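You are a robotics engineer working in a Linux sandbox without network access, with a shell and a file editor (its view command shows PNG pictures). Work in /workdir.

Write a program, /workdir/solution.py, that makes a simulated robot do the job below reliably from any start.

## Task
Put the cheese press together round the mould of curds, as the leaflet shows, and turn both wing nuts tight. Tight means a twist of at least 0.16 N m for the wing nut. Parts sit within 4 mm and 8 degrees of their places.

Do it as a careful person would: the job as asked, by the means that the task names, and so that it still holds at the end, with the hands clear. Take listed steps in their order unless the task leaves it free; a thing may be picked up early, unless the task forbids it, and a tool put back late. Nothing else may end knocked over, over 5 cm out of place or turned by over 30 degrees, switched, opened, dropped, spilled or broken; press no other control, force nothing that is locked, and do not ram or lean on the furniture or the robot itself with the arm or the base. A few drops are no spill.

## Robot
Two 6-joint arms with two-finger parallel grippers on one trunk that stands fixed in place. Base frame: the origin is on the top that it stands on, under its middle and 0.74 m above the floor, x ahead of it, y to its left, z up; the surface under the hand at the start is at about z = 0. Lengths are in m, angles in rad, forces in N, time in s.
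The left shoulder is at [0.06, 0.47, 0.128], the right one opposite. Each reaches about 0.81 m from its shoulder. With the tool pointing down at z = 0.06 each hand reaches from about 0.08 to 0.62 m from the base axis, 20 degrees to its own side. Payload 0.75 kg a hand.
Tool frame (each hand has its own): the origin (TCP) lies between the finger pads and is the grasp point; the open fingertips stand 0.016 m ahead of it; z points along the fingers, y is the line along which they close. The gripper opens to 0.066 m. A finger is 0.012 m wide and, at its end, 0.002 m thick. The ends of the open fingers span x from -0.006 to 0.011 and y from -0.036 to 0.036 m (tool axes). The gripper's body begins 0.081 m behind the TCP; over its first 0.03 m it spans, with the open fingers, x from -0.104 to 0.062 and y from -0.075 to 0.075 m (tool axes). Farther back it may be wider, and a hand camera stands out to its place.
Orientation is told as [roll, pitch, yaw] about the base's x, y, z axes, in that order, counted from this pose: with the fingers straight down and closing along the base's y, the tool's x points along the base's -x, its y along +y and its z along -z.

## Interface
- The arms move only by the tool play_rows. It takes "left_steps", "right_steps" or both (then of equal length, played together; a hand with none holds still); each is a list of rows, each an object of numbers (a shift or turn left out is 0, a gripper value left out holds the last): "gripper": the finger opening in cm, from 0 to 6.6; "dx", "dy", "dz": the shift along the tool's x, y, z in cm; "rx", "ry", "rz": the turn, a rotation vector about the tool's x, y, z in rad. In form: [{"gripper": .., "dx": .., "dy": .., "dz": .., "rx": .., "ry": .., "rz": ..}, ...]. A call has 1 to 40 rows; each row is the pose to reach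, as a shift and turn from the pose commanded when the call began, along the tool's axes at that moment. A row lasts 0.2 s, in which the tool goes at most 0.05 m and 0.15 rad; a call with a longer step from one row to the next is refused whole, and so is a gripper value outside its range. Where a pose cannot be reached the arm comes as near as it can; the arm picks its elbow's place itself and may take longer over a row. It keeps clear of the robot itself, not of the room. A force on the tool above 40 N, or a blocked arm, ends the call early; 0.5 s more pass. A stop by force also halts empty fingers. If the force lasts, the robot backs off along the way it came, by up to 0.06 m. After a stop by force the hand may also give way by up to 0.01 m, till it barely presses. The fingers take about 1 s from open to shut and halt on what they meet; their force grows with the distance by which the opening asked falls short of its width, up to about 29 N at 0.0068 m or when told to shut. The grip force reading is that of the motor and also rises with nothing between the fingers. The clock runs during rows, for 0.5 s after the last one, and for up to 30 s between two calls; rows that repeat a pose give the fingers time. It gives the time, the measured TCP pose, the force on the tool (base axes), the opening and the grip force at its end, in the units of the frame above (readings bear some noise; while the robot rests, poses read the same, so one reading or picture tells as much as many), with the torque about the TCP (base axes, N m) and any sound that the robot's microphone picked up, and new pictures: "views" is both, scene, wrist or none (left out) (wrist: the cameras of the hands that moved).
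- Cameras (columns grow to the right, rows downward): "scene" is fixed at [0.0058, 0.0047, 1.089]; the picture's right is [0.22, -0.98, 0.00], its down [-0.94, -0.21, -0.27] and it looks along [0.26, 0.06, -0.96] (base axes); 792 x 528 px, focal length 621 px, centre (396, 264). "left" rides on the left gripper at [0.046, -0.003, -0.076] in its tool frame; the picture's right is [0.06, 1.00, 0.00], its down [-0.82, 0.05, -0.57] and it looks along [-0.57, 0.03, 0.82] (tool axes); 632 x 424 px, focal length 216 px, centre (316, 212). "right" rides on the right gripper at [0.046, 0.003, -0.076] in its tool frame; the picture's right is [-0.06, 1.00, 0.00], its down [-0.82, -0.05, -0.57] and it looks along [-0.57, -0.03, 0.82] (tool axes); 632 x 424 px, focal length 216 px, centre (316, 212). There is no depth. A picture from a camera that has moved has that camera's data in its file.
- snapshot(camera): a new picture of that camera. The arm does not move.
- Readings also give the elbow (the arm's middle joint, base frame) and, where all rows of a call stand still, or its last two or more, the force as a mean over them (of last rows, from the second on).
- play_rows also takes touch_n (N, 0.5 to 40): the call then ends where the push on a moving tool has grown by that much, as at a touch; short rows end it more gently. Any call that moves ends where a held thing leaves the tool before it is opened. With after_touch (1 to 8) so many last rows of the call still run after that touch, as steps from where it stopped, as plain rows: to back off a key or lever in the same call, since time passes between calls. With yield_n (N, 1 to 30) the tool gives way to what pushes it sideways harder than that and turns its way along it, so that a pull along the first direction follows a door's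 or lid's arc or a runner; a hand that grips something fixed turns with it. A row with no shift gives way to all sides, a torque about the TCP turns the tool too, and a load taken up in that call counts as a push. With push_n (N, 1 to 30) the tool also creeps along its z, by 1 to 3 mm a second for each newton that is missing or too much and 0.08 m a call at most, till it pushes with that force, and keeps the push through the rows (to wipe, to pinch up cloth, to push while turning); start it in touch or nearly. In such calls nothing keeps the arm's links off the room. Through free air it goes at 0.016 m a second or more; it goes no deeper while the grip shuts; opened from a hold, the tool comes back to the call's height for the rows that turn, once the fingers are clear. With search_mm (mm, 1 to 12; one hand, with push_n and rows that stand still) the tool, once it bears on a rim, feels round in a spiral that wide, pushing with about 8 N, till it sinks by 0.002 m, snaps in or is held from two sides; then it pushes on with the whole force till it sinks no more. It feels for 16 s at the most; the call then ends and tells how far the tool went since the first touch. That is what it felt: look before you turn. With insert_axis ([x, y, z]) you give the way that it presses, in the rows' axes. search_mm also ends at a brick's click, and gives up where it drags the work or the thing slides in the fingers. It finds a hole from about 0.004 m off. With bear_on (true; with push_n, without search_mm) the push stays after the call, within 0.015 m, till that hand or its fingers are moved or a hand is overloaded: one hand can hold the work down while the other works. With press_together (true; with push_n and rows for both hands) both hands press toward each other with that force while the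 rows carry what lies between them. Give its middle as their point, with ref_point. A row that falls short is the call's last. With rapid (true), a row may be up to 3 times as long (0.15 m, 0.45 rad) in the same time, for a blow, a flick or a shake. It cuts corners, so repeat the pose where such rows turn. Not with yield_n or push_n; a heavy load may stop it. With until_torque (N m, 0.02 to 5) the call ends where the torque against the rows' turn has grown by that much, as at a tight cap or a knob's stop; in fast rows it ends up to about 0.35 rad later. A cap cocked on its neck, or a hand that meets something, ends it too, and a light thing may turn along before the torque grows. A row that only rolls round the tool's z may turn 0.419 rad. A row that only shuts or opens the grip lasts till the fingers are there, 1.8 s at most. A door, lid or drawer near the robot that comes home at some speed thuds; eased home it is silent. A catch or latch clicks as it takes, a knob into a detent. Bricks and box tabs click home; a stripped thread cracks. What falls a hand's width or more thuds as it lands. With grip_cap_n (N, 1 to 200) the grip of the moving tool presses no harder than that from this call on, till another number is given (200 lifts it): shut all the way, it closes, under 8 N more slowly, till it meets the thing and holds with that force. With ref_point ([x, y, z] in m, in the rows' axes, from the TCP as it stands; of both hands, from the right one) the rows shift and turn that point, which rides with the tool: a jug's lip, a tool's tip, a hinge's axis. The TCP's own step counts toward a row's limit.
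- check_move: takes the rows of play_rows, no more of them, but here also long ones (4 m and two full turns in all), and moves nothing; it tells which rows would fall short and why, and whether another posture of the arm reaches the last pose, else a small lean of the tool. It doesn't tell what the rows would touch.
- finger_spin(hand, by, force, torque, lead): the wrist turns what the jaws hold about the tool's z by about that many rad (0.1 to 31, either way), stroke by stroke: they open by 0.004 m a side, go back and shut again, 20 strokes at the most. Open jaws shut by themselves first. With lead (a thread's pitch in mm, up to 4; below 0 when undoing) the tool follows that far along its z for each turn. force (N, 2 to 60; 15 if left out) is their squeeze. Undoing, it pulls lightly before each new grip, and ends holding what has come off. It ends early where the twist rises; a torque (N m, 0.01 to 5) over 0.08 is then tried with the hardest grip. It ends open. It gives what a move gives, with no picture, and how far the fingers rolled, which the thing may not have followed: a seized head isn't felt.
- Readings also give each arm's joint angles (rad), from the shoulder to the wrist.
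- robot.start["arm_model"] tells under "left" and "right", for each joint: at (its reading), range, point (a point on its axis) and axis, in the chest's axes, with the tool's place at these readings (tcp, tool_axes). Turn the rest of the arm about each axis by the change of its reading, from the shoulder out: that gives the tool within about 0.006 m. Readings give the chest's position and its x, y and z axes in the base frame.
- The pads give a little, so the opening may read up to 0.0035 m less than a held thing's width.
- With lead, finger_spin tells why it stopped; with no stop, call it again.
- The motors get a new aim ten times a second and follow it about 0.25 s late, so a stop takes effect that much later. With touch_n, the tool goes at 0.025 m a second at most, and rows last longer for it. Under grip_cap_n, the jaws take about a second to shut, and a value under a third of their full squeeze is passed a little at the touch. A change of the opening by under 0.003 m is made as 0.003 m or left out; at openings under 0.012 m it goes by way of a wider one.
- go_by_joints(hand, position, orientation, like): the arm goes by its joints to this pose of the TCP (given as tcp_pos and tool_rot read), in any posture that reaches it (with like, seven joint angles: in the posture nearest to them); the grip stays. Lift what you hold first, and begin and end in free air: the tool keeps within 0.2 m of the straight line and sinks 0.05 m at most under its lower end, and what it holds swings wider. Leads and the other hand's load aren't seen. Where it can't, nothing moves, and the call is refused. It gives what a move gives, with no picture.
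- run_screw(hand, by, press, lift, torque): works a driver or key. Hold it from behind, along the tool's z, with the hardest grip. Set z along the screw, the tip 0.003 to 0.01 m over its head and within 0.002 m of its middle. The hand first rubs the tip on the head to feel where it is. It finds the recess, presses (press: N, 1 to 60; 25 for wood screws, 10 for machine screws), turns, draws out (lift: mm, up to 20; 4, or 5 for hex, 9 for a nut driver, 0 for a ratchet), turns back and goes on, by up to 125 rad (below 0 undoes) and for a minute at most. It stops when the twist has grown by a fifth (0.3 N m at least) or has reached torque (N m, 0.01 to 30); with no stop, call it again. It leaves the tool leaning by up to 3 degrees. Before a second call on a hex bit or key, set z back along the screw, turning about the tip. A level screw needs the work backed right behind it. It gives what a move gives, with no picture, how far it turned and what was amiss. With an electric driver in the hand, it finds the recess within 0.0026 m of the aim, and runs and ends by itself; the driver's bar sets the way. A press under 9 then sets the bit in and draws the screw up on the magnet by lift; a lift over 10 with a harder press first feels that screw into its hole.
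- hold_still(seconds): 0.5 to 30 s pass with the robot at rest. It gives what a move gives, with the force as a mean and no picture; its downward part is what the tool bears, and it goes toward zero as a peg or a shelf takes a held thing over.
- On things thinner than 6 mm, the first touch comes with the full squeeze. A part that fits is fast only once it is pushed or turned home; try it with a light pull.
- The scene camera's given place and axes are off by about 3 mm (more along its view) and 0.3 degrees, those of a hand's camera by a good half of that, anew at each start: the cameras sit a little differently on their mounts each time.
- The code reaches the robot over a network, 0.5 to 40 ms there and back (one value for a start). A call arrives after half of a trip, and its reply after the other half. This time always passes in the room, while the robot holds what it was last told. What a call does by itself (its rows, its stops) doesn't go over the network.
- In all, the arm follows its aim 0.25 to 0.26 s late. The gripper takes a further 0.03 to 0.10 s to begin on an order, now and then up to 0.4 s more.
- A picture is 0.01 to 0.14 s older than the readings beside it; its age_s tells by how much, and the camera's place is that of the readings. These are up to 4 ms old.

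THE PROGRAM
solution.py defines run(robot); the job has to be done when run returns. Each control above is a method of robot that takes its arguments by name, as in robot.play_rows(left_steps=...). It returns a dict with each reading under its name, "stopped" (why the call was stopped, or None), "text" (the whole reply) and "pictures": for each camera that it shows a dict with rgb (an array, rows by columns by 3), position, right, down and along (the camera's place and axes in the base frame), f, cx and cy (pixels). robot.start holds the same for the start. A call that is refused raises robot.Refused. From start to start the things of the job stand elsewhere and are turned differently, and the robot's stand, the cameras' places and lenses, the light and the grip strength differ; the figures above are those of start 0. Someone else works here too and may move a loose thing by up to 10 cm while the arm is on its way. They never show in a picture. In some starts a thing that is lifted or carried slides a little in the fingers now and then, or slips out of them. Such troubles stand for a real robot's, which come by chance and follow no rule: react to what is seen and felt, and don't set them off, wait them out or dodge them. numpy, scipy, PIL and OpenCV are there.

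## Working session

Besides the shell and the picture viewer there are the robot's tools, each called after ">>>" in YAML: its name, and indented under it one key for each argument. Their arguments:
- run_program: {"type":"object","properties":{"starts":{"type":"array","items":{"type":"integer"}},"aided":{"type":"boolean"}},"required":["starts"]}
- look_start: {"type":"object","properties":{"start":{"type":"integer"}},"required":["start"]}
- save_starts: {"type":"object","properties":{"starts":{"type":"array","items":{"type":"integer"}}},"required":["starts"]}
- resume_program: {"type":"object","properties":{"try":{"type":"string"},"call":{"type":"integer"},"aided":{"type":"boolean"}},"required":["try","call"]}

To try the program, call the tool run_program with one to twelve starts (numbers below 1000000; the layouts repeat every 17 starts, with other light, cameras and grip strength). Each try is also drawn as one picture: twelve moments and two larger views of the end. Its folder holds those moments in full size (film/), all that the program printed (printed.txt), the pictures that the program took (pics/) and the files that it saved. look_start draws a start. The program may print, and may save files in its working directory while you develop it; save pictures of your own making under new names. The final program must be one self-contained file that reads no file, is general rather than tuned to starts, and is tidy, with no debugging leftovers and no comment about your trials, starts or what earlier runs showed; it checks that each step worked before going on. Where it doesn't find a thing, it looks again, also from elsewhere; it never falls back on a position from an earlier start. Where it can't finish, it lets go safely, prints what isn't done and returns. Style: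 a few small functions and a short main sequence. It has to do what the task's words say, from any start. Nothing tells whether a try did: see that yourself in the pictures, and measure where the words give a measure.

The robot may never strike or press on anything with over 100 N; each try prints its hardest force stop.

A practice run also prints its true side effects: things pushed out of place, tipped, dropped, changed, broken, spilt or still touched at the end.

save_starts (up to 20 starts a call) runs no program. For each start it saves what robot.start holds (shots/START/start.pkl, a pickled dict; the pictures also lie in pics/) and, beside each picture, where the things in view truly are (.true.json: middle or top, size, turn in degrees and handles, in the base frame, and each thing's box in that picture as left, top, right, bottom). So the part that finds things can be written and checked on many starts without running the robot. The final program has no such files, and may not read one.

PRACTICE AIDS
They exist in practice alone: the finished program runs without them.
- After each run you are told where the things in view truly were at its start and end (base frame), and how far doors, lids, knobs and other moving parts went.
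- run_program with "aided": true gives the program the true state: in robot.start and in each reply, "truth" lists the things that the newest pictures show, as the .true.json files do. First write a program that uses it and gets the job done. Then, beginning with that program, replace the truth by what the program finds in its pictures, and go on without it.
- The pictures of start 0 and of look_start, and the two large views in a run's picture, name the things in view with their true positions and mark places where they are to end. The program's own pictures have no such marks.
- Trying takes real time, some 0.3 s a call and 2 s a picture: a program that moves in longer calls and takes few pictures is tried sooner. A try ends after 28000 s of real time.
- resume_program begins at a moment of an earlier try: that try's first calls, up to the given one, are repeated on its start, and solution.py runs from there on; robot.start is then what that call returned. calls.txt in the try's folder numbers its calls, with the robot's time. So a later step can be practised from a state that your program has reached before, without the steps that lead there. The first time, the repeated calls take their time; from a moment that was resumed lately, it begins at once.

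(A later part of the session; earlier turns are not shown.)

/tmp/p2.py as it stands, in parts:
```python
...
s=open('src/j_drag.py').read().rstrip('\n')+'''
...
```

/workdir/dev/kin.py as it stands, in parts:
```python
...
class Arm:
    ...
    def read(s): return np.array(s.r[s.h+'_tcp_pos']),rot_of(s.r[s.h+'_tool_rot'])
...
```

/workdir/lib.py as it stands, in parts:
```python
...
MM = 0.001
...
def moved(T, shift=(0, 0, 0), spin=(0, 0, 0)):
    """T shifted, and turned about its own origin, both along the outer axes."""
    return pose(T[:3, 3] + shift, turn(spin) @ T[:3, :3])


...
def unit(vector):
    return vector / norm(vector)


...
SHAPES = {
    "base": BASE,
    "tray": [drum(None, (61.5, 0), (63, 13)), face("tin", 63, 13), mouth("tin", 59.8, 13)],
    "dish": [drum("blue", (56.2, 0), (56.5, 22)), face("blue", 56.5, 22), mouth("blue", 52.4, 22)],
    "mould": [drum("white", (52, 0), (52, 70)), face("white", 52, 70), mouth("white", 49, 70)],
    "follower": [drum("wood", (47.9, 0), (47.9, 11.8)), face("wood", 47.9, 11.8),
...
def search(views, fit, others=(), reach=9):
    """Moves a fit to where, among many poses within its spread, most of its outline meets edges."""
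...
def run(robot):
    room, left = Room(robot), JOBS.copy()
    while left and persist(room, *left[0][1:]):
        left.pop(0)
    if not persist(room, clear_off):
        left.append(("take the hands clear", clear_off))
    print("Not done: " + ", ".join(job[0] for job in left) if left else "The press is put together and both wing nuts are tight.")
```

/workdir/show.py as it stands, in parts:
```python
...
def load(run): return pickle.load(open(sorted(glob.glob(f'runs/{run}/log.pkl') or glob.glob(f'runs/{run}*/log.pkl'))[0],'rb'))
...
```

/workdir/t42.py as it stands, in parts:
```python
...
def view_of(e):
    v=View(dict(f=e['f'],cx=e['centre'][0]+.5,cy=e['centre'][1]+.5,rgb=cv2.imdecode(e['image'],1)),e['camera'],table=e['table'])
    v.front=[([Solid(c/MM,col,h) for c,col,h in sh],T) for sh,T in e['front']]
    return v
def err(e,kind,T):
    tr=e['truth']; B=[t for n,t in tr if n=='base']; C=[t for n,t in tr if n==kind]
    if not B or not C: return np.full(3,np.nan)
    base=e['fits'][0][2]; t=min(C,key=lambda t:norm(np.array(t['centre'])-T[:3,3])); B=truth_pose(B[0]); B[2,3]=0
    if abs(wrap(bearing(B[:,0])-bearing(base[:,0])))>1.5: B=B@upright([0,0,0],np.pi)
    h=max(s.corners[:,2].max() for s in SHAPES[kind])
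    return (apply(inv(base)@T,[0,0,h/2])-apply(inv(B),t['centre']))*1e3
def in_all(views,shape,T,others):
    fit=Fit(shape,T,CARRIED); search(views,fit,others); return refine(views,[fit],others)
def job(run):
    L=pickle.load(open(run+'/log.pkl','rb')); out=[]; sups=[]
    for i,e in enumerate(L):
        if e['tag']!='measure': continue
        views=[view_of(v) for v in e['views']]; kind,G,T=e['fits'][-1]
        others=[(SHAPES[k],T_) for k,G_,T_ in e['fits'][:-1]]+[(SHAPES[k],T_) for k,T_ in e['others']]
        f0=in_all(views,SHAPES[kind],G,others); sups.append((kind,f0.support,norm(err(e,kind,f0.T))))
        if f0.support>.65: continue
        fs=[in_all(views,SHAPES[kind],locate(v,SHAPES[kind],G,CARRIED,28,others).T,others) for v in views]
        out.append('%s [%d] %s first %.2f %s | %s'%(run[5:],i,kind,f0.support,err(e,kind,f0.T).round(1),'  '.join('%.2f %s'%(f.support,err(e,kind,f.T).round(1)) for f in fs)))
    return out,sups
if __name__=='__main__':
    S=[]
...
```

View /workdir/v/s.png

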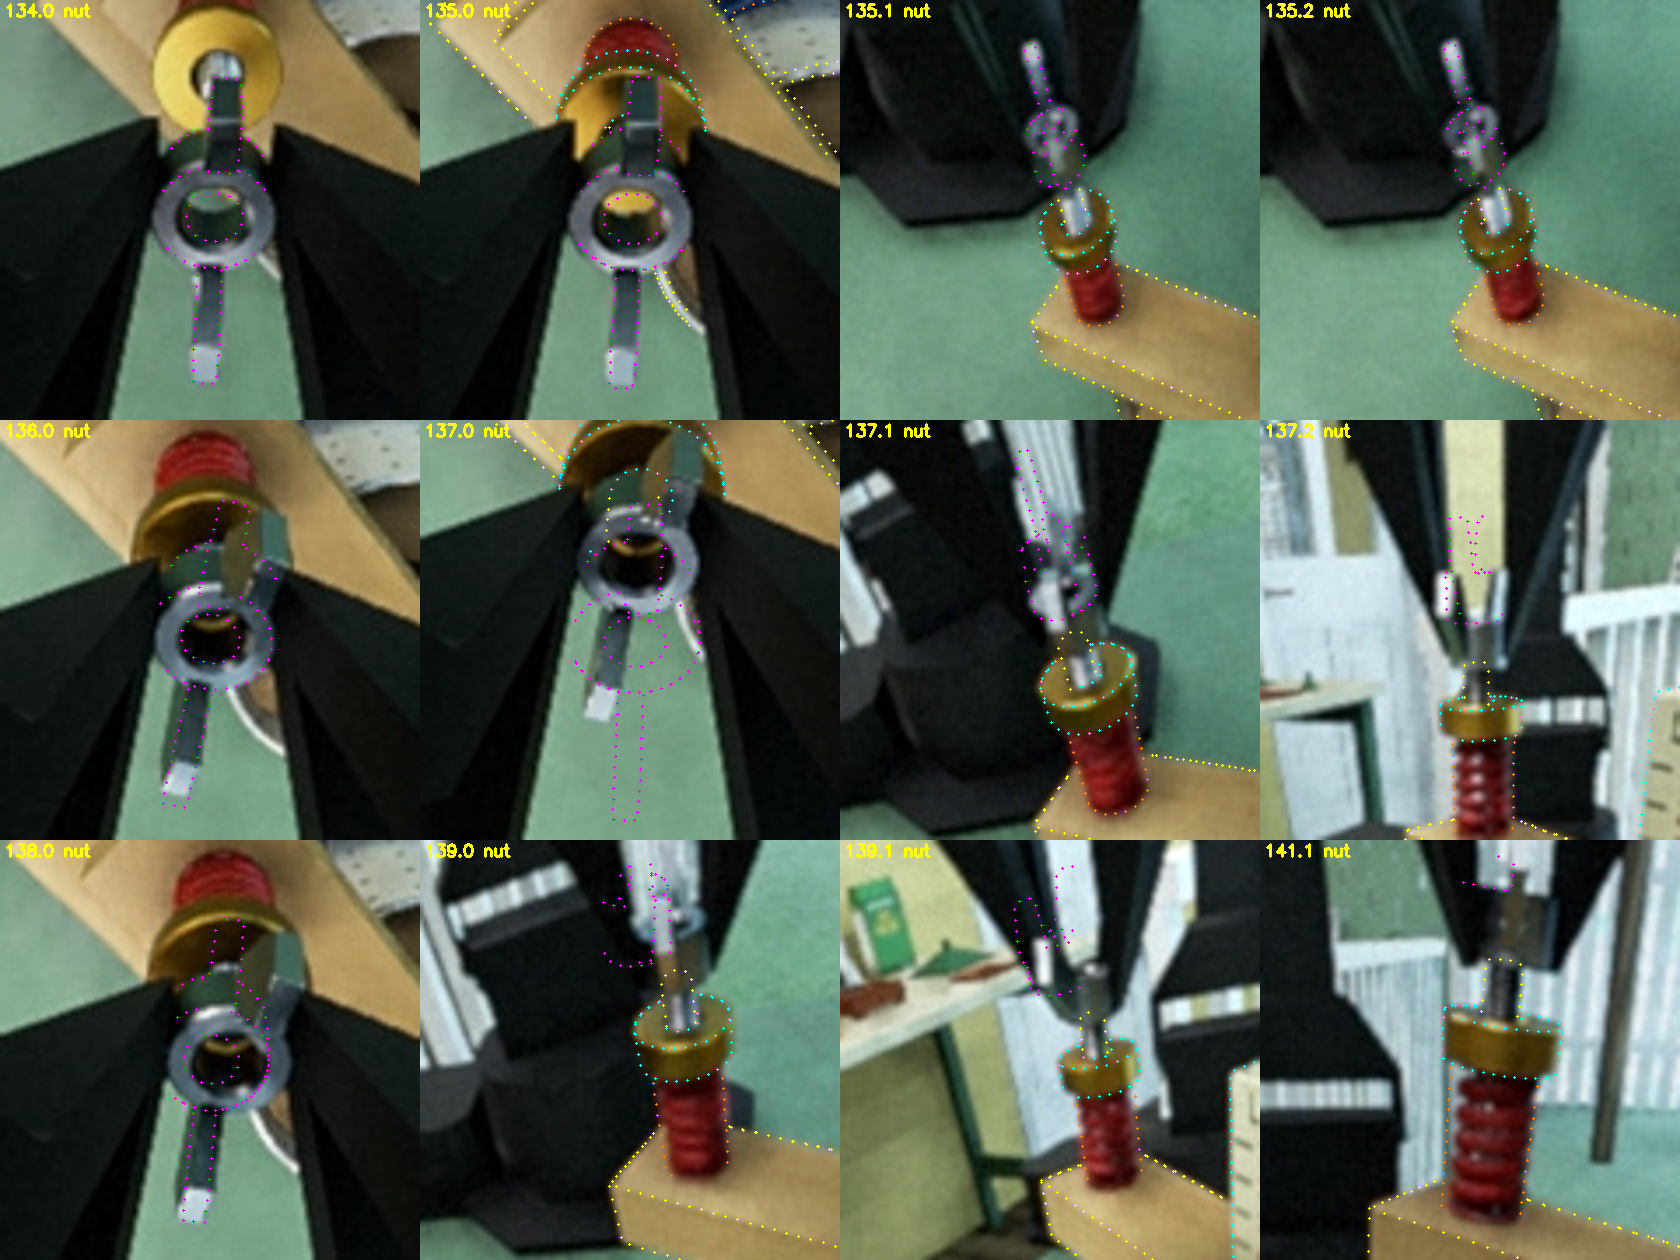

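```bash
cd /workdir && sed -n '/\[134\] in hand/,/\[136\] in hand/p' runs/051_start51/all.txt | grep -v -E 'lookout|press in view' | cut -c1-130 | head -100; cat pecks.py
```

```text
.[134] in hand nut: moved [ 0.63 -1.22  1.65  1.   -0.04 -0.47] sup 0.84/0.79 n 96
.   settle 1 [ 0.24 -0.9   0.21]
.[135] 3 views bas 0.81/0.75/541 tra 0.84/0.60/183 dis 0.26/0.04/107 mou 0.84/0.74/264 fol 0.00/0.00/0 blo 0.70/0.17/20 bar 0.83/0
   believed [ 89.3  -0.9 208.3  -0.1   1.6 -45.6] true [ 89.4  -0.9 207.  230.  -45. ]
.   settle 4 [ 0.2   0.39 -0.08]
.   sink [-0.15  0.6  -8.81] pressed 0.6 [ 1.  -1.   2.9]
.   sink [-0.37 -0.04 -7.5 ] pressed 0.6 [ 4.6 -8.6  3. ]
.   sink [-0.72 -0.15 -6.06] pressed 0.6 [ 0.6 -0.9  2.8]
.   sink [-0.67 -0.23 -5.98] pressed 0.6 [ 0.1 -1.9  3.2]
.   sink [-0.67 -0.23 -5.98] pressed 1.2 [ 2.7 -4.6  5.5]
.   sink [-0.67 -0.23 -5.98] pressed 1.8 [ 2.8 -5.   6.6]
.   sink [-0.77 -0.1  -5.89] pressed 2.4 [ 4.9 -7.   8.6]
.   sink [-0.45 -0.24 -5.99] pressed 3.0 [ 3.1 -5.1 11.7]
   peck [0. 0.] left 6.0 [ 3.1 -5.1 11.7]
   rolled [ 2.7 -4.5  3.6] [ 0.26 -0.02  0.13]
   pull [0.31 2.72 0.51] [ -3.2   8.3 -17.7]
   pull [2.03 2.63 2.19] [ -2.3   8.1 -18. ]
.   settle 9 [-0.52  0.63  0.25]
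.   sink [ 2.29 -0.69 -7.24] pressed 0.6 [ 1.8 -5.9  0.9]
.   sink [ 2.63 -0.75 -6.7 ] pressed 0.6 [-1.8 -3.4  1.1]
.   sink [ 2.64 -0.8  -6.76] pressed 0.6 [-4.4 -0.1  6.7]
.   sink [ 2.64 -0.8  -6.76] pressed 1.2 [-7.1  5.8  1.4]
.   sink [ 2.64 -0.75 -6.77] pressed 1.8 [-9.1  6.2  0.3]
.   sink [ 2.64 -0.75 -6.77] pressed 2.4 [-8.8  5.7  2.9]
.   sink [ 2.64 -0.75 -6.77] pressed 3.0 [-9.2  8.6 -1.2]
.   sink [ 2.65 -0.71 -6.71] pressed 3.6 [-11.9  10.6   0.4]
.   sink [ 2.59 -0.71 -6.71] pressed 4.2 [-11.2   9.7   2.6]
.   sink [ 2.59 -0.71 -6.71] pressed 4.8 [-11.9   9.8   2.3]
.   sink [ 2.59 -0.71 -6.71] pressed 5.4 [-10.9   8.8   4. ]
   peck [1.8 0. ] left 6.7 [-10.9   8.8   4. ]
   rolled [-9.6  8.2  3.4] [0.44 0.16 0.14]
   pull [2.66 0.02 3.15] [ -0.3   3.1 -19. ]
   pull [3.4  0.17 3.56] [  2.8   0.1 -17.8]
.   settle 6 [-0.36  0.23 -0.22]
.   sink [ 0.74 -0.51 -9.37] pressed 0.6 [ 1.2 -4.2 -0.9]
.   sink [ 0.88 -0.67 -9.14] pressed 0.6 [ 1.  -3.2 -2.6]
.   sink [ 1.89 -1.02 -8.17] pressed 1.2 [-2.4  3.1  0.8]
.   sink [ 1.89 -0.97 -8.17] pressed 0.6 [-5.2  2.7  1. ]
.   sink [ 1.83 -0.85 -7.97] pressed 1.2 [-6.9  4.5  3.5]
.   sink [ 2.47 -1.1  -7.3 ] pressed 1.8 [-2.3 -3.5  5.4]
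.   sink [ 1.96 -0.58 -8.27] pressed 0.6 [-11.3  13.9  -5. ]
.   sink [ 1.22 -0.02 -8.86] pressed 1.2 [-12.4  12.7  -5.4]
.   sink [ 1.24  0.13 -8.61] pressed 1.8 [-6.6  6.2  0.4]
.   sink [ 2.34 -0.06 -7.49] pressed 2.4 [-4.6  5.3  5.7]
.   sink [ 2.33 -0.09 -7.43] pressed 3.0 [-8.1  2.4  8.2]
.   sink [ 2.27 -0.01 -7.42] pressed 3.6 [-6.8  2.9 10.3]
.   sink [ 2.27 -0.01 -7.42] pressed 4.2 [-10.    7.4   6.7]
.   sink [ 2.27 -0.01 -7.42] pressed 4.8 [-7.3  3.7 10.8]
.   sink [ 2.27 -0.01 -7.42] pressed 5.4 [-7.7  0.6 13.4]
   peck [0.9  1.56] left 7.4 [-7.7  0.6 13.4]
   rolled [-8.8  5.1 11.9] [0.13 0.12 0.15]
   pull [ 2.86 -0.45  2.49] [  1.1  -0.8 -17.9]
   pull [ 3.52 -0.02  3.68] [  2.3   1.4 -19.7]
.   settle 6 [-0.42  0.04  0.38]
.   sink [ 0.06 -0.11 -9.1 ] pressed 0.6 [ 2.8 -9.5 -2.8]
.   sink [ 1.46 -0.65 -7.76] pressed 0.6 [-0.9  1.1  3.2]
.   sink [ 1.68 -0.5  -7.78] pressed 0.6 [-7.3  4.   1.8]
.   sink [ 1.68 -0.5  -7.78] pressed 1.2 [-7.2  6.7  2.8]
.   sink [ 1.68 -0.51 -7.71] pressed 1.8 [-6.8  6.7  6.1]
.   sink [ 1.54 -0.54 -7.7 ] pressed 2.4 [-3.1  4.1  7.4]
.   sink [ 1.55 -0.53 -7.71] pressed 3.0 [-7.5  3.4  9.9]
.   sink [ 1.73 -0.44 -7.71] pressed 3.6 [-6.6  4.8  9.4]
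.   sink [ 1.67 -0.45 -7.71] pressed 4.2 [-6.7  3.4 11.6]
   peck [-0.9   1.56] left 7.7 [-6.7  3.4 11.6]
   rolled [-6.5  2.6 11.9] [0.39 0.24 0.13]
   pull [ 1.42 -0.31  1.71] [  1.    0.1 -17.7]
   pull [ 2.37 -0.04  2.48] [  0.3   0.8 -18.7]
.   settle 9 [1.49 0.88 0.13]
.   sink [  1.49   0.88 -10.07] pressed 0.6 [-2.7 -6.1  1.6]
.   sink [ 1.66  0.67 -9.86] pressed 1.2 [-2.4 -6.8  2.5]
.   sink [ 1.95  0.53 -9.39] pressed 1.8 [-6.8 -1.4  6.4]
.   sink [ 1.95  0.53 -9.39] pressed 0.6 [-8.   3.   2.5]
.   sink [ 1.96  0.49 -9.33] pressed 1.2 [-7.5  1.6  4.7]
.   sink [ 2.77 -0.07 -8.48] pressed 1.8 [-8.2  2.6  7.4]
.   sink [ 2.84 -0.07 -8.35] pressed 0.6 [-8.1  2.4  7.8]
.   sink [ 3.27 -0.01 -8.  ] pressed 1.2 [-10.6   4.6   7.6]
.   sink [ 3.23  0.12 -8.01] pressed 0.6 [-4.6 -4.9  7.2]
.   sink [ 3.18  0.22 -8.09] pressed 1.2 [-6.6  2.5 10.3]
.   sink [ 3.22  0.14 -8.12] pressed 1.8 [-12.4   9.9   3. ]
.   sink [ 3.24  0.1  -8.07] pressed 2.4 [-10.4   7.9   3.5]
.   sink [ 3.03  0.09 -8.15] pressed 3.0 [-10.3   9.3   4.5]
.   sink [ 3.03  0.14 -8.15] pressed 3.6 [-9.6  8.1  6.2]
.   sink [ 3.03  0.14 -8.15] pressed 4.2 [-10.6   8.2   6.9]
.   sink [ 3.03  0.14 -8.15] pressed 4.8 [-12.2  11.9   5.4]
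.   sink [ 3.03  0.14 -8.15] pressed 5.4 [-12.3  10.5   6.5]
   peck [-1.8  0. ] left 8.2 [-12.3  10.5   6.5]
   rolled [-11.4   9.5   6.9] [0.04 0.1  0.15]
   pull [ 2.81 -0.26  3.13] [ -2.1  -0.1 -15.3]
   pull [ 2.99 -0.19  3.12] [  0.9  -1.2 -14.3]
.   settle 9 [ 1.36 -0.02 -0.53]
.   sink [  1.39  -0.21 -10.76] pressed 0.6 [-6.7 -0.2 -1.1]
.   sink [  1.57  -0.32 -10.56] pressed 1.2 [-5.6 -3.1  6.2]
   peck [-0.9  -1.56] left 10.6 [-5.6 -3.1  6.2]
   rolled [-6.1 -0.3  2.5] [0.17 0.24 0.14]
   pull [ 2.59 -0.58  2.57] [ -5.4   8.4 -15.6]
   pull [ 2.83 -0.69  2.89] [ -2.9  -0.4 -14.6]
.   settle 9 [ 3.79 -0.12  0.36]
.   sink [ 3.74 -0.03 -9.78] pressed 0.6 [-7.8  2.4  4.5]
.   sink [ 3.74 -0.03 -9.78] pressed 1.2 [-6.5 -0.3  6.7]
.   sink [ 4.26 -0.23 -9.11] pressed 1.8 [-6.2 -1.2  9. ]
import sys,re,numpy as np
for run in sys.argv[1:]:
    out=[];kind=None;n=0;idx=0
    for l in open('runs/%s/all.txt'%run):
        if l.startswith('## '): kind=l.split()[1]
        m=re.match(r'\.?\[(\d+)\] \d views.* (\d\.\d\d)/(\d\.\d\d)/\d+ moved',l)
        if m: idx,sup=m[1],m[2]
        m=re.match(r'   believed \[(.*)\] true \[(.*)\]',l)
        if m:
            b,t=(np.array(x.split(),float) for x in m.groups()); e=np.hypot(*(b-t[[0,1,2,0,0,0]])[:2])
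            if e>2.6 or float(sup)<.55: out.append('%s[%s] sup %s err %.1f'%(kind,idx,sup,e))
        if l.startswith('   peck'): n+=1
        if l.startswith('== '):
            if n>1: out.append('%s pecks %d'%(kind,n))
            n=0
        if l.startswith('SETBACK'): out.append(l.strip()[8:])
    print(run,'; '.join(out))
```

```bash
cd /workdir && cat > an58.py <<'E'
import glob,re,numpy as np
import matplotlib; matplotlib.use('Agg')
E
python - <<'E'
import glob,re,numpy as np
for f in sorted(glob.glob('runs/0[345][0-9]_start*/all.txt')):
    if int(f[5:8])<37: continue
    L=[l for l in open(f).read().split('\n') if not l.startswith('.')]; out=[]
    for i,l in enumerate(L):
        if l.startswith('   rolled') and L[i+1].startswith('   pull'):
            P=[np.array(' '.join(re.findall(r'\[(.*?)\]',x)).split(),float) for x in L[i+1:i+3]]
            left=re.search(r'left (\S+)',L[i-1])[1]
            out.append(('| ' if 'peck [0. 0.]' in L[i-1] else '')+'%s:%.1f,%.1f/%.0f,%.0f'%(left,P[0][2],P[1][2],P[0][5],P[1][5]))
    if out: print(f[5:-8],' '.join(out[:12]))
E
```

```text
037_start0 | 6.5:0.1,-0.1/-11,-15 | 5.7:-0.1,0.9/-11,-15
037_start11 | 5.3:0.1,0.3/-7,-18 | 6.0:-0.1,1.3/-9,-17
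037_start12 | 5.6:0.4,1.4/-11,-15 | 11.2:4.8,4.2/-7,-6 7.6:0.2,0.5/-10,-8
037_start15 | 5.4:0.1,0.2/-8,-4 | 6.7:0.7,0.2/-11,3
037_start2 | 7.6:-0.0,0.1/-11,-16 | 6.3:0.0,1.3/-15,-14
037_start4 | 6.8:0.1,0.3/-8,2 | 5.0:-0.1,-0.4/-9,-14
037_start6 | 8.4:-0.0,-0.1/-7,-4 | 6.4:-0.1,0.0/-8,-10
037_start9 | 6.2:0.0,0.0/-14,-16 | 4.0:0.0,-0.0/-5,-9
038_start1 | 5.5:0.1,0.2/-7,-9 | 6.1:0.1,0.2/-8,-8
038_start10 | 6.2:0.0,0.1/-12,-14 | 6.0:0.0,0.2/-9,-14
038_start17 | 6.2:-0.1,-0.1/-10,-8 | 6.0:-0.0,0.5/-9,-14
038_start22 | 5.7:0.2,0.3/-14,-18 | 6.3:0.1,-0.1/-11,-7
038_start23 | 8.6:1.3,1.8/-14,-16 | 7.6:0.1,0.0/-8,-9
038_start3 | 6.9:-0.4,-0.3/-9,-17 | 5.2:0.1,0.2/-8,-10
038_start7 | 5.9:-0.1,0.0/-10,-8 | 6.0:0.0,0.7/-9,-6
038_start8 | 7.4:0.0,-0.1/-9,-16 | 5.9:0.1,0.6/-10,-16
043_start35 | 5.9:0.2,0.3/-8,-14 | 6.0:0.1,0.4/-10,-5
043_start36 | 8.1:0.2,0.7/-11,-14 | 8.1:0.0,0.8/-14,-19
043_start38 | 5.9:0.1,0.4/-8,-8 | 5.8:0.1,0.7/-11,-16
043_start42 | 6.8:0.1,0.3/-8,-14
043_start43 | 5.9:0.2,1.4/-13,-18 | 6.2:-0.0,0.8/-8,-13
043_start44 | 6.0:0.2,0.4/-16,-17 | 7.3:0.0,0.8/-8,-17
043_start45 | 6.0:0.1,0.0/-9,-12 | 5.7:-0.0,0.2/-6,-3
043_start46 | 5.7:0.0,0.1/-16,-17 | 6.3:0.0,-0.0/-10,-10
043_start47 | 5.5:0.2,0.1/-14,-18 | 9.8:0.1,0.2/-7,-5
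043_start48 | 6.8:0.3,1.8/-15,-14 | 5.9:0.3,0.6/-9,-11
043_start49 | 6.0:0.1,-0.1/-7,-0
043_start50 | 5.9:-0.0,0.0/-6,-7 | 5.4:0.1,0.1/-10,-7
045_start42 | 7.8:0.1,2.9/-9,-9 8.3:3.5,4.4/-12,-12 8.3:2.9,3.5/-12,-13 9.9:1.8,2.8/-12,-13 8.0:1.2,2.0/-12,-10 8.9:1.6,3.4/-12,-12 7.7:0.4,1.6/-12,-12
051_start51 | 6.0:0.5,2.2/-18,-18 6.7:3.1,3.6/-19,-18 7.4:2.5,3.7/-18,-20 7.7:1.7,2.5/-18,-19 8.2:3.1,3.1/-15,-14 10.6:2.6,2.9/-16,-15 8.4:1.0,2.7/-13,-14 | 9.6:3.1,2.9/-15,-13 9.1:0.6,3.9/-13,-15 8.4:1.5,2.9/-14,-15 8.6:2.8,3.3/-16,-20 8.6:3.9,4.0/-16,-8
051_start53 | 5.7:-0.0,0.2/-8,-7 | 5.8:0.1,1.5/-14,-15
051_start54 | 6.6:0.1,0.1/-9,-6 | 12.0:5.0,5.0/-6,-1 6.4:0.1,0.1/-10,-13
051_start57 | 5.9:0.3,1.8/-18,-19 | 5.6:0.0,0.2/-8,-10
```

```bash
cd /workdir && cat > t43.py <<'E'
from t42 import *
def job(run):
    L=pickle.load(open(run+'/log.pkl','rb')); out=[]; n=0
    for i,e in enumerate(L):
        if e['tag']!='measure' or len(e['views'])<3 or 'truth' not in e: continue
        views=[view_of(v) for v in e['views']]; kind,G,T=e['fits'][-1]; n+=1
        others=[(SHAPES[k],T_) for k,G_,T_ in e['fits'][:-1]]+[(SHAPES[k],T_) for k,T_ in e['others']]
        ray=unit((G-views[0].T)[:3,3])
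        fs=[in_all(views,SHAPES[kind],moved(G,ray*d*MM),others) for d in(0,-7,7)]
        b=max(fs,key=lambda f:f.support+.04*(f is fs[0]))
        if norm(b.T[:3,3]-fs[0].T[:3,3])>.001 or norm(err(e,kind,b.T)[:2])>3: out.append('%s [%d] %s best %d | %s'%(run[5:],i,kind,fs.index(b),'  '.join('%.2f %s'%(f.support,err(e,kind,f.T).round(1)) for f in fs)))
    return out,n
if __name__=='__main__':
    N=0
    for o,n in Pool(2).imap(job,['runs/037_start6']+sorted(glob.glob('runs/051_start*')+glob.glob('runs/043_start*')+glob.glob('runs/038_start*'))):
        if o: print('\n'.join(o),flush=True)
        N+=n
    print(N)
E
time python t43.py
```

```text
037_start6 [89] spring best 1 | 0.50 [-3.6  5.2 -3.4]  0.58 [-1.2  1.2  1.7]  0.48 [-4.6  7.  -5.2]
037_start6 [91] spring best 0 | 0.56 [-0.1  3.5 -1.3]  0.42 [1.3 1.4 1.2]  0.43 [ -6.7  12.2 -10.6]
037_start6 [143] nut best 2 | 0.66 [-0.1  1.   1.7]  0.62 [-1.1  6.4  9.7]  0.80 [0.1 0.4 0.2]
043_start47 [61] block best 2 | 0.25 [1.6 1.  0.8]  0.28 [1.6 0.9 0.9]  0.41 [0.7 0.8 0.5]
043_start48 [133] nut best 2 | 0.72 [ 0.4 -1.6  2. ]  0.58 [-2.1 -3.6  9.7]  0.79 [ 0.7 -1.4  1. ]
051_start51 [137] nut best 2 | 0.45 [1.7 1.6 6.2]  0.45 [1.9 1.4 6.5]  0.52 [ 1.   1.9 -3.4]
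051_start53 [59] block best 1 | 0.48 [ 0.1 -1.   0.3]  0.52 [-1.6  0.2  1.6]  0.45 [ 0.1 -0.4  0.6]
051_start57 [85] spring best 1 | 0.52 [-2.7  4.3 -5.9]  0.58 [ 0.1 -0.9  0.4]  0.43 [-3.3  5.7 -7.1]
051_start57 [87] spring best 1 | 0.44 [-3.2  5.3 -6.4]  0.52 [-0.1 -0.5  0.9]  0.43 [-3.1  5.4 -6.3]
051_start57 [89] spring best 1 | 0.42 [-3.6  6.7 -6.9]  0.53 [-0.4  0.6  0.2]  0.37 [-6.6 10.8 -9.5]
051_start57 [91] spring best 1 | 0.43 [-2.1  5.3 -6.3]  0.60 [ 0.  -0.2  0.6]  0.37 [-5.2 10.3 -9.6]
213
real	1m10.588s
user	2m18.567s
sys	0m0.624s
```

```bash
cd /workdir && for s in 58 59; do echo "=== $s"; grep -v '^\.' runs/051_start$s/all.txt | sed -n '/TEST DROP/,$p' | grep -v -E '^== |views' | cut -c1-170 | head -52; done
```

```text
=== 58
SETBACK call 391 log 63: TEST DROP of the block
   ends False [0. 0. 1.]
## block right cost 2.6 pick [60.  0. 12.] put [ 2.  0. 12.] 
SETBACK call 429 log 68: TEST DROP of the block
   ends True [ 0. -0. -1.]
## block right cost 18.0 pick [-92.   0. -42.] put [-56.  -0.  48.] RELAY
SETBACK call 457 log 73: the right arm was stopped in row 4 (right hand): the held thing left the tool; the commanded pose is now the measured one
   ends True [-0. -0. -1.]
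## block right cost 19.7 pick [87.  0. 50.] put [142. -15. -40.] RELAY
[77] pick block: moved [ 0.1   0.04  0.69  0.45 -0.03 -0.45] sup 0.62/0.41 n 210
[78] near block [ 385. -241.] lean 90 score 0.83 off 25
SETBACK call 519 log 88: it does not show which way up the block lies
[88] near block [ 386. -240.] lean 90 score 0.88 off 24
SETBACK call 544 log 98: it does not show which way up the block lies
[98] near block [ 386. -240.] lean 90 score 0.89 off 24
SETBACK call 569 log 108: it does not show which way up the block lies
[108] near block [ 386. -240.] lean 90 score 0.89 off 24
SETBACK call 594 log 118: it does not show which way up the block lies
[118] near block [ 419. -242.] lean 90 score 0.46 off 9
SETBACK call 619 log 128: it does not show which way up the block lies
=== 59
SETBACK call 355 log 60: TEST DROP of the block
[60] scene block [  95. -287.] lean 90 score 0.54 off 21
[60] near block [  96. -285.] lean 90 score 0.37 off 20
SETBACK call 380 log 70: it does not show which way up the block lies
[70] near block [  96. -286.] lean 90 score 0.81 off 21
   ends False [0.59 0.8  0.  ]
## block right cost 8.4 pick [-22.  15. -35.] put [-59.  -0.  55.] RELAY
[75] pick block: moved [-2.35 -3.32 -0.42 -0.41  0.04  0.28] sup 0.46/0.30 n 142
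SETBACK call 399 log 76: the block does not lie as it did
[76] near block [ 115. -259.] lean 90 score 0.42 off 15
   ends True [ 0.6  0.8 -0. ]
## block right cost 8.5 pick [-22.  15. -42.] put [-70.  -0.  48.] RELAY
[80] pick block: moved [-4.68 -6.09 -0.73 -0.   -0.22 -0.22] sup 0.38/0.21 n 144
SETBACK call 416 log 81: the block does not lie as it did
[81] near block [  96. -285.] lean 90 score 0.43 off 20
[83] pick block: moved [-7.7  -8.73 -0.4   0.88 -0.21 -2.24] sup 0.40/0.31 n 116
   ends False [0.6 0.8 0. ]
## block right cost 9.5 pick [157.  15.  50.] put [-75.  -0. -40.] RELAY
[85] pick block: moved [ 8.45 -3.77 10.69 -0.19  0.01  8.19] sup 0.19/0.05 n 251
SETBACK call 434 log 86: the block does not lie as it did
   ends True [ 0.6  0.8 -0. ]
## block right cost 9.6 pick [156.  15.  42.] put [-96.  -0. -48.] RELAY
[91] pick block: moved [ 0.63  0.24 -0.51  0.43 -0.2   0.65] sup 0.55/0.41 n 231
[92] pick block: moved [ 7.37 -5.7   9.62 -0.05  0.14 12.26] sup 0.21/0.04 n 240
SETBACK call 457 log 93: the block does not lie as it did
[93] near block [  96. -285.] lean 90 score 0.74 off 20
   ends False [0.59 0.8  0.  ]
## block right cost 11.0 pick [-22.  15. -35.] put [-58.  -0.  55.] RELAY
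   ends False [0. 0. 1.]
## block right cost 2.6 pick [-2.  0. 12.] put [-37.   0.  12.] 
SETBACK call 540 log 109: TEST DROP of the block
   ends False [0. 0. 1.]
## block right cost 3.3 pick [-66.   0.  22.] put [23.  0. 22.] 
   believed [  1.3   0.3 127.5  -0.1  -0.6 -60.3] true [  1.    0.2 126.  160.  -60. ]
   peck [0. 0.] left 1.0
   believed [ -1.3  -0.6  99.6  -0.1   0.3 -60.1] true [ -1.   -0.2  98.  132.  -60. ]
## bar right cost 4.2 pick [14.  0.  0.] put [-70.   0.   0.] 
   believed [ -0.1   1.3 209.7   0.   -0.3  -0.4] true [ -1.   -0.2 209.  229.    0. ]
   peck [0. 0.] left 0.4
   believed [  0.4  -0.6 132.2   0.1  -0.3   0.1] true [  0.2  -1.  132.  152.    0. ]
[124] near gauge [348. 269.] lean 0 score 0.28 off 9
[125] pick gauge: moved [ 1.78  7.76  1.01 -0.23  0.06 -9.11] sup 0.87/0.02 n 49
## gauge left cost 3.3 pick [25.  0. 32.] put [-36.   0.  32.] 
SETBACK call 716 log 128: TEST DROP of the gauge
[128] scene gauge [340. 298.] lean 90 score 0.72 off 39
[128] scene gauge [273. 285.] lean 90 score 0.72 off 31
[128] near gauge [330. 291.] lean 90 score 0.35 off 27
[130] near gauge [268. 280.] lean 90 score 0.51 off 36
[131] pick gauge: moved [ 1.24  3.35 -0.47  0.14  0.02 -0.01] sup 0.75/0.47 n 44
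[132] near gauge [337. 291.] lean 90 score 0.28 off 33
   ends False [-0.99 -0.16  0.  ]
SETBACK call 740 log 135: no way is found to bring the gauge to its place
```

```bash
cd /workdir && grep -E '^\.?\[(79|8[0-7])\] pick' runs/051_start58/all.txt; grep -E '^\.?\[(6[1-9]|7[0-9]|8[0-5]|9[0-2])\] pick' runs/051_start59/all.txt; python show.py 051_start58 5 78z50 80z50 81z50 82z50 83z50 && cp v/s.png v/s1.png && python show.py 051_start59 5 62z50 63z50 64z50 72z50 73z50 75z90 79z50 80z90 85z90 92z90 && python -c "
import cv2,numpy as np
a=np.vstack([cv2.imread('v/s1.png'),cv2.imread('v/s.png')]); cv2.imwrite('v/s.png',cv2.resize(a,None,fx=.7,fy=.7,interpolation=cv2.INTER_AREA))"
```

```text
.[79] pick block: moved [-0.    0.01  0.35 -0.48 -0.28 -0.01] sup 0.97/0.95 n 102
.[80] pick block: moved [ 1.6   0.66  1.95  0.01 -0.03  0.04] sup 0.69/0.61 n 94
.[81] pick block: moved [-0.69  0.33  1.86 -0.1  -0.04  0.1 ] sup 0.81/0.72 n 103
.[82] pick block: moved [ 0.32 -0.26  2.08 -0.23 -0.15 -0.31] sup 0.75/0.64 n 112
.[83] pick block: moved [ 0.78 -0.48  1.76 -0.08  0.26  0.95] sup 0.92/0.88 n 79
.[84] pick block: moved [-0.91  0.57  1.68  0.05 -0.04 -0.39] sup 0.79/0.71 n 108
.[85] pick block: moved [ 0.36  0.52  1.24  0.21 -0.36 -0.21] sup 0.97/0.94 n 97
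.[86] pick block: moved [ 0.28 -1.04  2.51 -0.13 -0.34 -0.06] sup 0.87/0.83 n 88
.[87] pick block: moved [-0.3  -0.69  2.82 -0.15  0.    0.34] sup 0.87/0.79 n 84
.[61] pick block: moved [ 0.02 -0.   -0.23 -0.09 -0.22  0.02] sup 0.80/0.69 n 91
.[62] pick block: moved [-0.32  0.25 -0.44 -0.12  0.31  0.09] sup 0.70/0.68 n 110
.[63] pick block: moved [-0.59  0.08 -1.06  0.11  0.31  0.05] sup 0.69/0.67 n 108
.[64] pick block: moved [ 1.27 -0.32  0.43 -0.16  0.33  0.04] sup 0.66/0.61 n 121
.[65] pick block: moved [-0.85  0.47 -0.48 -0.45 -0.37 -0.02] sup 0.74/0.73 n 110
.[66] pick block: moved [ 0.21  0.06 -0.43 -0.07  0.17  0.11] sup 0.69/0.68 n 131
.[67] pick block: moved [-0.08 -0.36 -0.29  0.15  0.02 -0.32] sup 0.71/0.69 n 107
.[68] pick block: moved [-0.26  0.28 -1.    0.19  0.07  0.21] sup 0.63/0.59 n 93
.[69] pick block: moved [ 0.11 -0.09 -0.71  0.27 -0.09 -0.27] sup 0.72/0.65 n 106
.[71] pick block: moved [ 0.11  0.08 -0.34  0.17  0.04  0.02] sup 0.97/0.96 n 92
.[72] pick block: moved [ 0.33  0.51  0.34 -0.12 -0.09  0.17] sup 0.71/0.69 n 101
.[73] pick block: moved [-1.28  0.01 -1.27  0.13  0.09 -0.09] sup 0.73/0.70 n 118
.[74] pick block: moved [ 0.8  -0.37 -0.07 -0.34  0.41  0.01] sup 0.81/0.71 n 123
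[75] pick block: moved [-2.35 -3.32 -0.42 -0.41  0.04  0.28] sup 0.46/0.30 n 142
.[77] pick block: moved [-0.05  0.03  0.3   0.08  0.1   0.28] sup 0.81/0.67 n 92
.[78] pick block: moved [-0.53 -0.36 -0.12  0.26 -0.51 -0.03] sup 0.90/0.84 n 117
.[79] pick block: moved [ 1.25  1.05 -0.32 -0.1   0.11  0.36] sup 0.74/0.60 n 125
[80] pick block: moved [-4.68 -6.09 -0.73 -0.   -0.22 -0.22] sup 0.38/0.21 n 144
.[82] pick block: moved [-0.09  0.01 -0.05 -0.1  -0.16 -0.05] sup 0.81/0.70 n 93
[83] pick block: moved [-7.7  -8.73 -0.4   0.88 -0.21 -2.24] sup 0.40/0.31 n 116
.[84] pick block: moved [-0.57  0.16 -1.08  0.2  -0.39 -0.  ] sup 0.70/0.64 n 140
[85] pick block: moved [ 8.45 -3.77 10.69 -0.19  0.01  8.19] sup 0.19/0.05 n 251
.[90] pick block: moved [ 0.27  0.16  0.04 -0.08 -0.71 -0.06] sup 0.80/0.74 n 129
[91] pick block: moved [ 0.63  0.24 -0.51  0.43 -0.2   0.65] sup 0.55/0.41 n 231
[92] pick block: moved [ 7.37 -5.7   9.62 -0.05  0.14 12.26] sup 0.21/0.04 n 240
```

View /workdir/v/s.png

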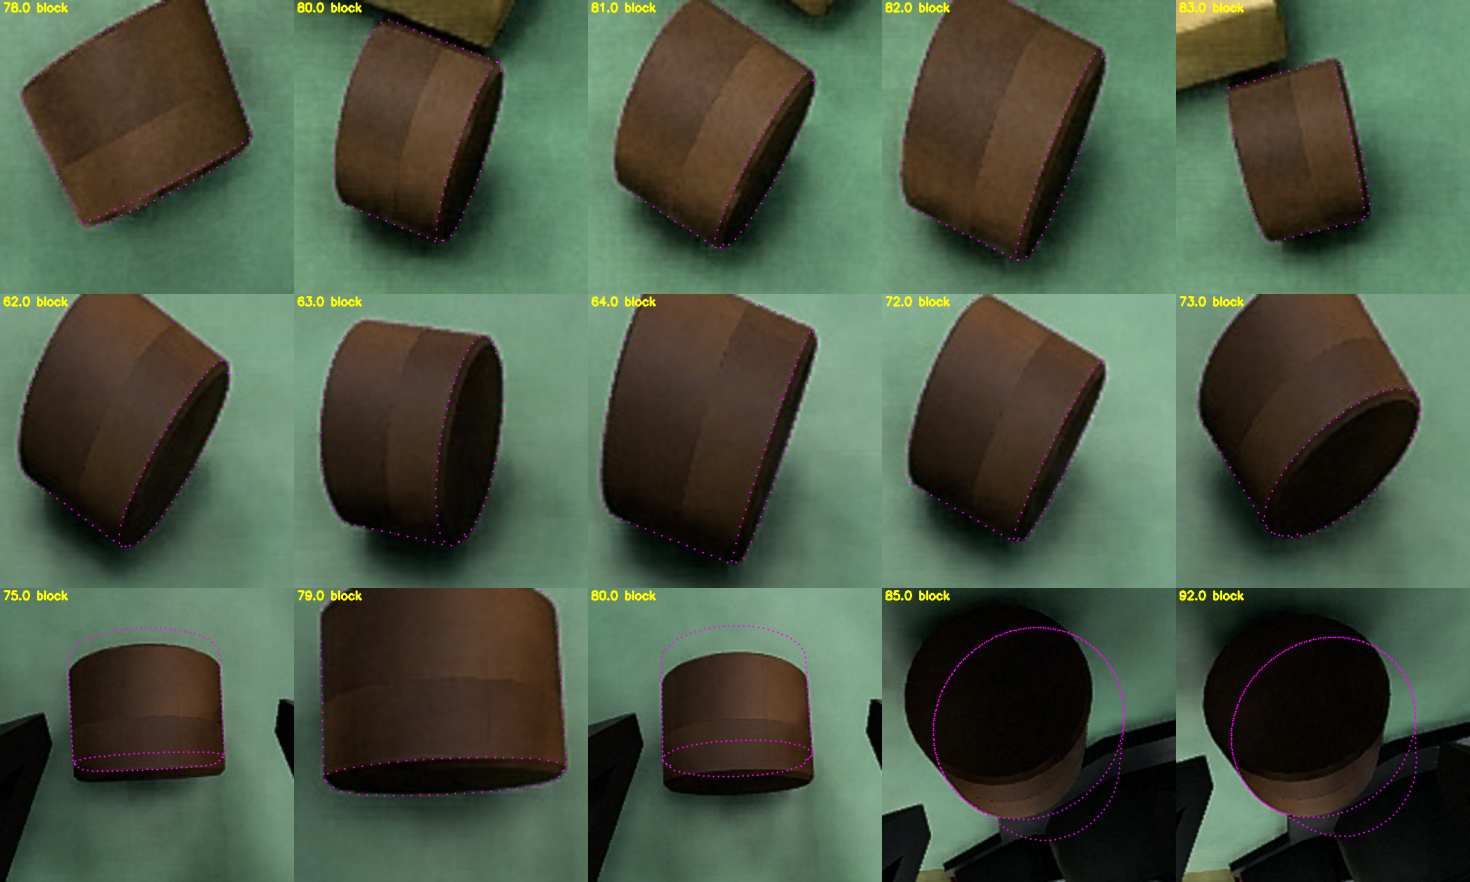

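```bash
cd /workdir && for s in 52 56 60 61 63 66; do echo "=== $s"; sed -n '/TEST DROP of the gauge/,$p' runs/051_start$s/all.txt | grep -E 'gauge|ends' | grep -v '^== ' | cut -c1-110 | head -9; done
```

```text
=== 52
SETBACK call 859 log 116: TEST DROP of the gauge
[116] scene gauge [396. 344.] lean 90 score 0.43 off 34
[116] near gauge [396. 342.] lean 90 score 0.40 off 33
.[117] pick gauge: moved [-0.04  0.63 -1.01  0.13 -0.18  0.1 ] sup 0.79/0.71 n 62
.[118] pick gauge: moved [ 0.1  -0.71 -1.61  0.26  0.57  0.37] sup 0.83/0.78 n 85
   ends True [-0.83  0.55 -0.  ]
SETBACK call 871 log 119: no way is found to bring the gauge to its place
[119] near gauge [453. 307.] lean 90 score 0.75 off 34
.[120] pick gauge: moved [-0.09  0.01  0.65 -0.01 -0.08 -0.01] sup 1.00/1.00 n 72
=== 56
SETBACK call 625 log 91: TEST DROP of the gauge
[91] scene gauge [361. 382.] lean 0 score 0.24 off 77
[91] near gauge [357. 378.] lean 0 score 0.39 off 81
[92] pick gauge: moved [14.76  0.78  5.53  0.12  0.3   0.05] sup 0.46/0.31 n 36
[93] scene gauge [202. -84.] lean 90 score 0.25 off 568
[93] scene gauge [571. 218.] lean 90 score 0.21 off 316
[93] near gauge [354. 384.] lean 0 score 0.20 off 76
[94] near gauge [306. 378.] lean 0 score 0.47 off 101
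[95] pick gauge: moved [ 8.42 10.82  4.27 -0.06 -0.1   7.22] sup 0.20/0.12 n 53
=== 60
SETBACK call 650 log 85: TEST DROP of the gauge
[85] scene gauge [409. 279.] lean 0 score 0.30 off 116
[85] near gauge [406. 282.] lean 0 score 0.20 off 112
[86] pick gauge: moved [ 0.   -5.3   0.38 -0.1  -0.07 -7.94] sup 0.17/0.00 n 38
[87] scene gauge [357. 280.] lean 0 score 0.24 off 94
[87] near gauge [402. 279.] lean 0 score 0.25 off 112
[88] pick gauge: moved [ -1.52 -12.75   4.63   0.09  -0.17  -0.65] sup 0.33/0.10 n 33
[89] scene gauge [333. 411.] lean 90 score 0.19 off 39
[89] near gauge [-91. 206.] lean 90 score 0.21 off 462
=== 61
SETBACK call 775 log 98: TEST DROP of the gauge
[98] scene gauge [404. 380.] lean 0 score 0.19 off 68
[98] near gauge [413. 428.] lean 90 score 0.37 off 35
.[99] pick gauge: moved [ 0.05  0.44  4.5  -0.3  -0.26 -0.14] sup 0.86/0.81 n 80
[100] near gauge [354. 379.] lean 0 score 0.31 off 108
[101] pick gauge: moved [  6.38 -13.29  -3.09  -0.21  -0.19  -0.08] sup 0.05/0.00 n 8
[102] near gauge [412. 430.] lean 90 score 0.22 off 36
[103] pick gauge: moved [ 1.12 -2.03 -2.03  0.18 -0.3  -0.04] sup 0.66/0.31 n 59
.[104] pick gauge: moved [-1.12  1.31  1.07  0.12 -0.32 -0.59] sup 0.77/0.65 n 83
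=== 63
SETBACK call 649 log 95: TEST DROP of the gauge
[95] scene gauge [405. 489.] lean 90 score 0.47 off 32
[95] near gauge [402. 487.] lean 90 score 0.72 off 33
.[96] pick gauge: moved [-0.01  0.02  0.8  -0.1  -0.21  0.02] sup 1.00/1.00 n 78
.[97] pick gauge: moved [-0.41  0.63 -1.04 -0.12 -0.22 -0.15] sup 0.97/0.96 n 76
   ends False [-0.31  0.95  0.  ]
SETBACK call 661 log 98: no way is found to bring the gauge to its place
[98] near gauge [381. 552.] lean 90 score 0.52 off 35
.[99] pick gauge: moved [-0.12 -0.14  0.78 -0.31 -0.2   0.05] sup 0.98/0.98 n 80
=== 66
SETBACK call 588 log 82: TEST DROP of the gauge
[82] scene gauge [359. 371.] lean 0 score 0.20 off 22
[82] scene gauge [410. 370.] lean 0 score 0.20 off 37
[82] near gauge [358. 373.] lean 0 score 0.28 off 24
[83] pick gauge: moved [5.91 9.64 5.24 0.13 0.31 4.7 ] sup 0.24/0.02 n 26
[84] scene gauge [393. 401.] lean 90 score 0.15 off 46
[84] near gauge [-158.  111.] lean 0 score 0.39 off 588
[85] near gauge [-103. -354.] lean 90 score 0.29 off 858
[86] scene gauge [389. 327.] lean 90 score 0.16 off 34
```

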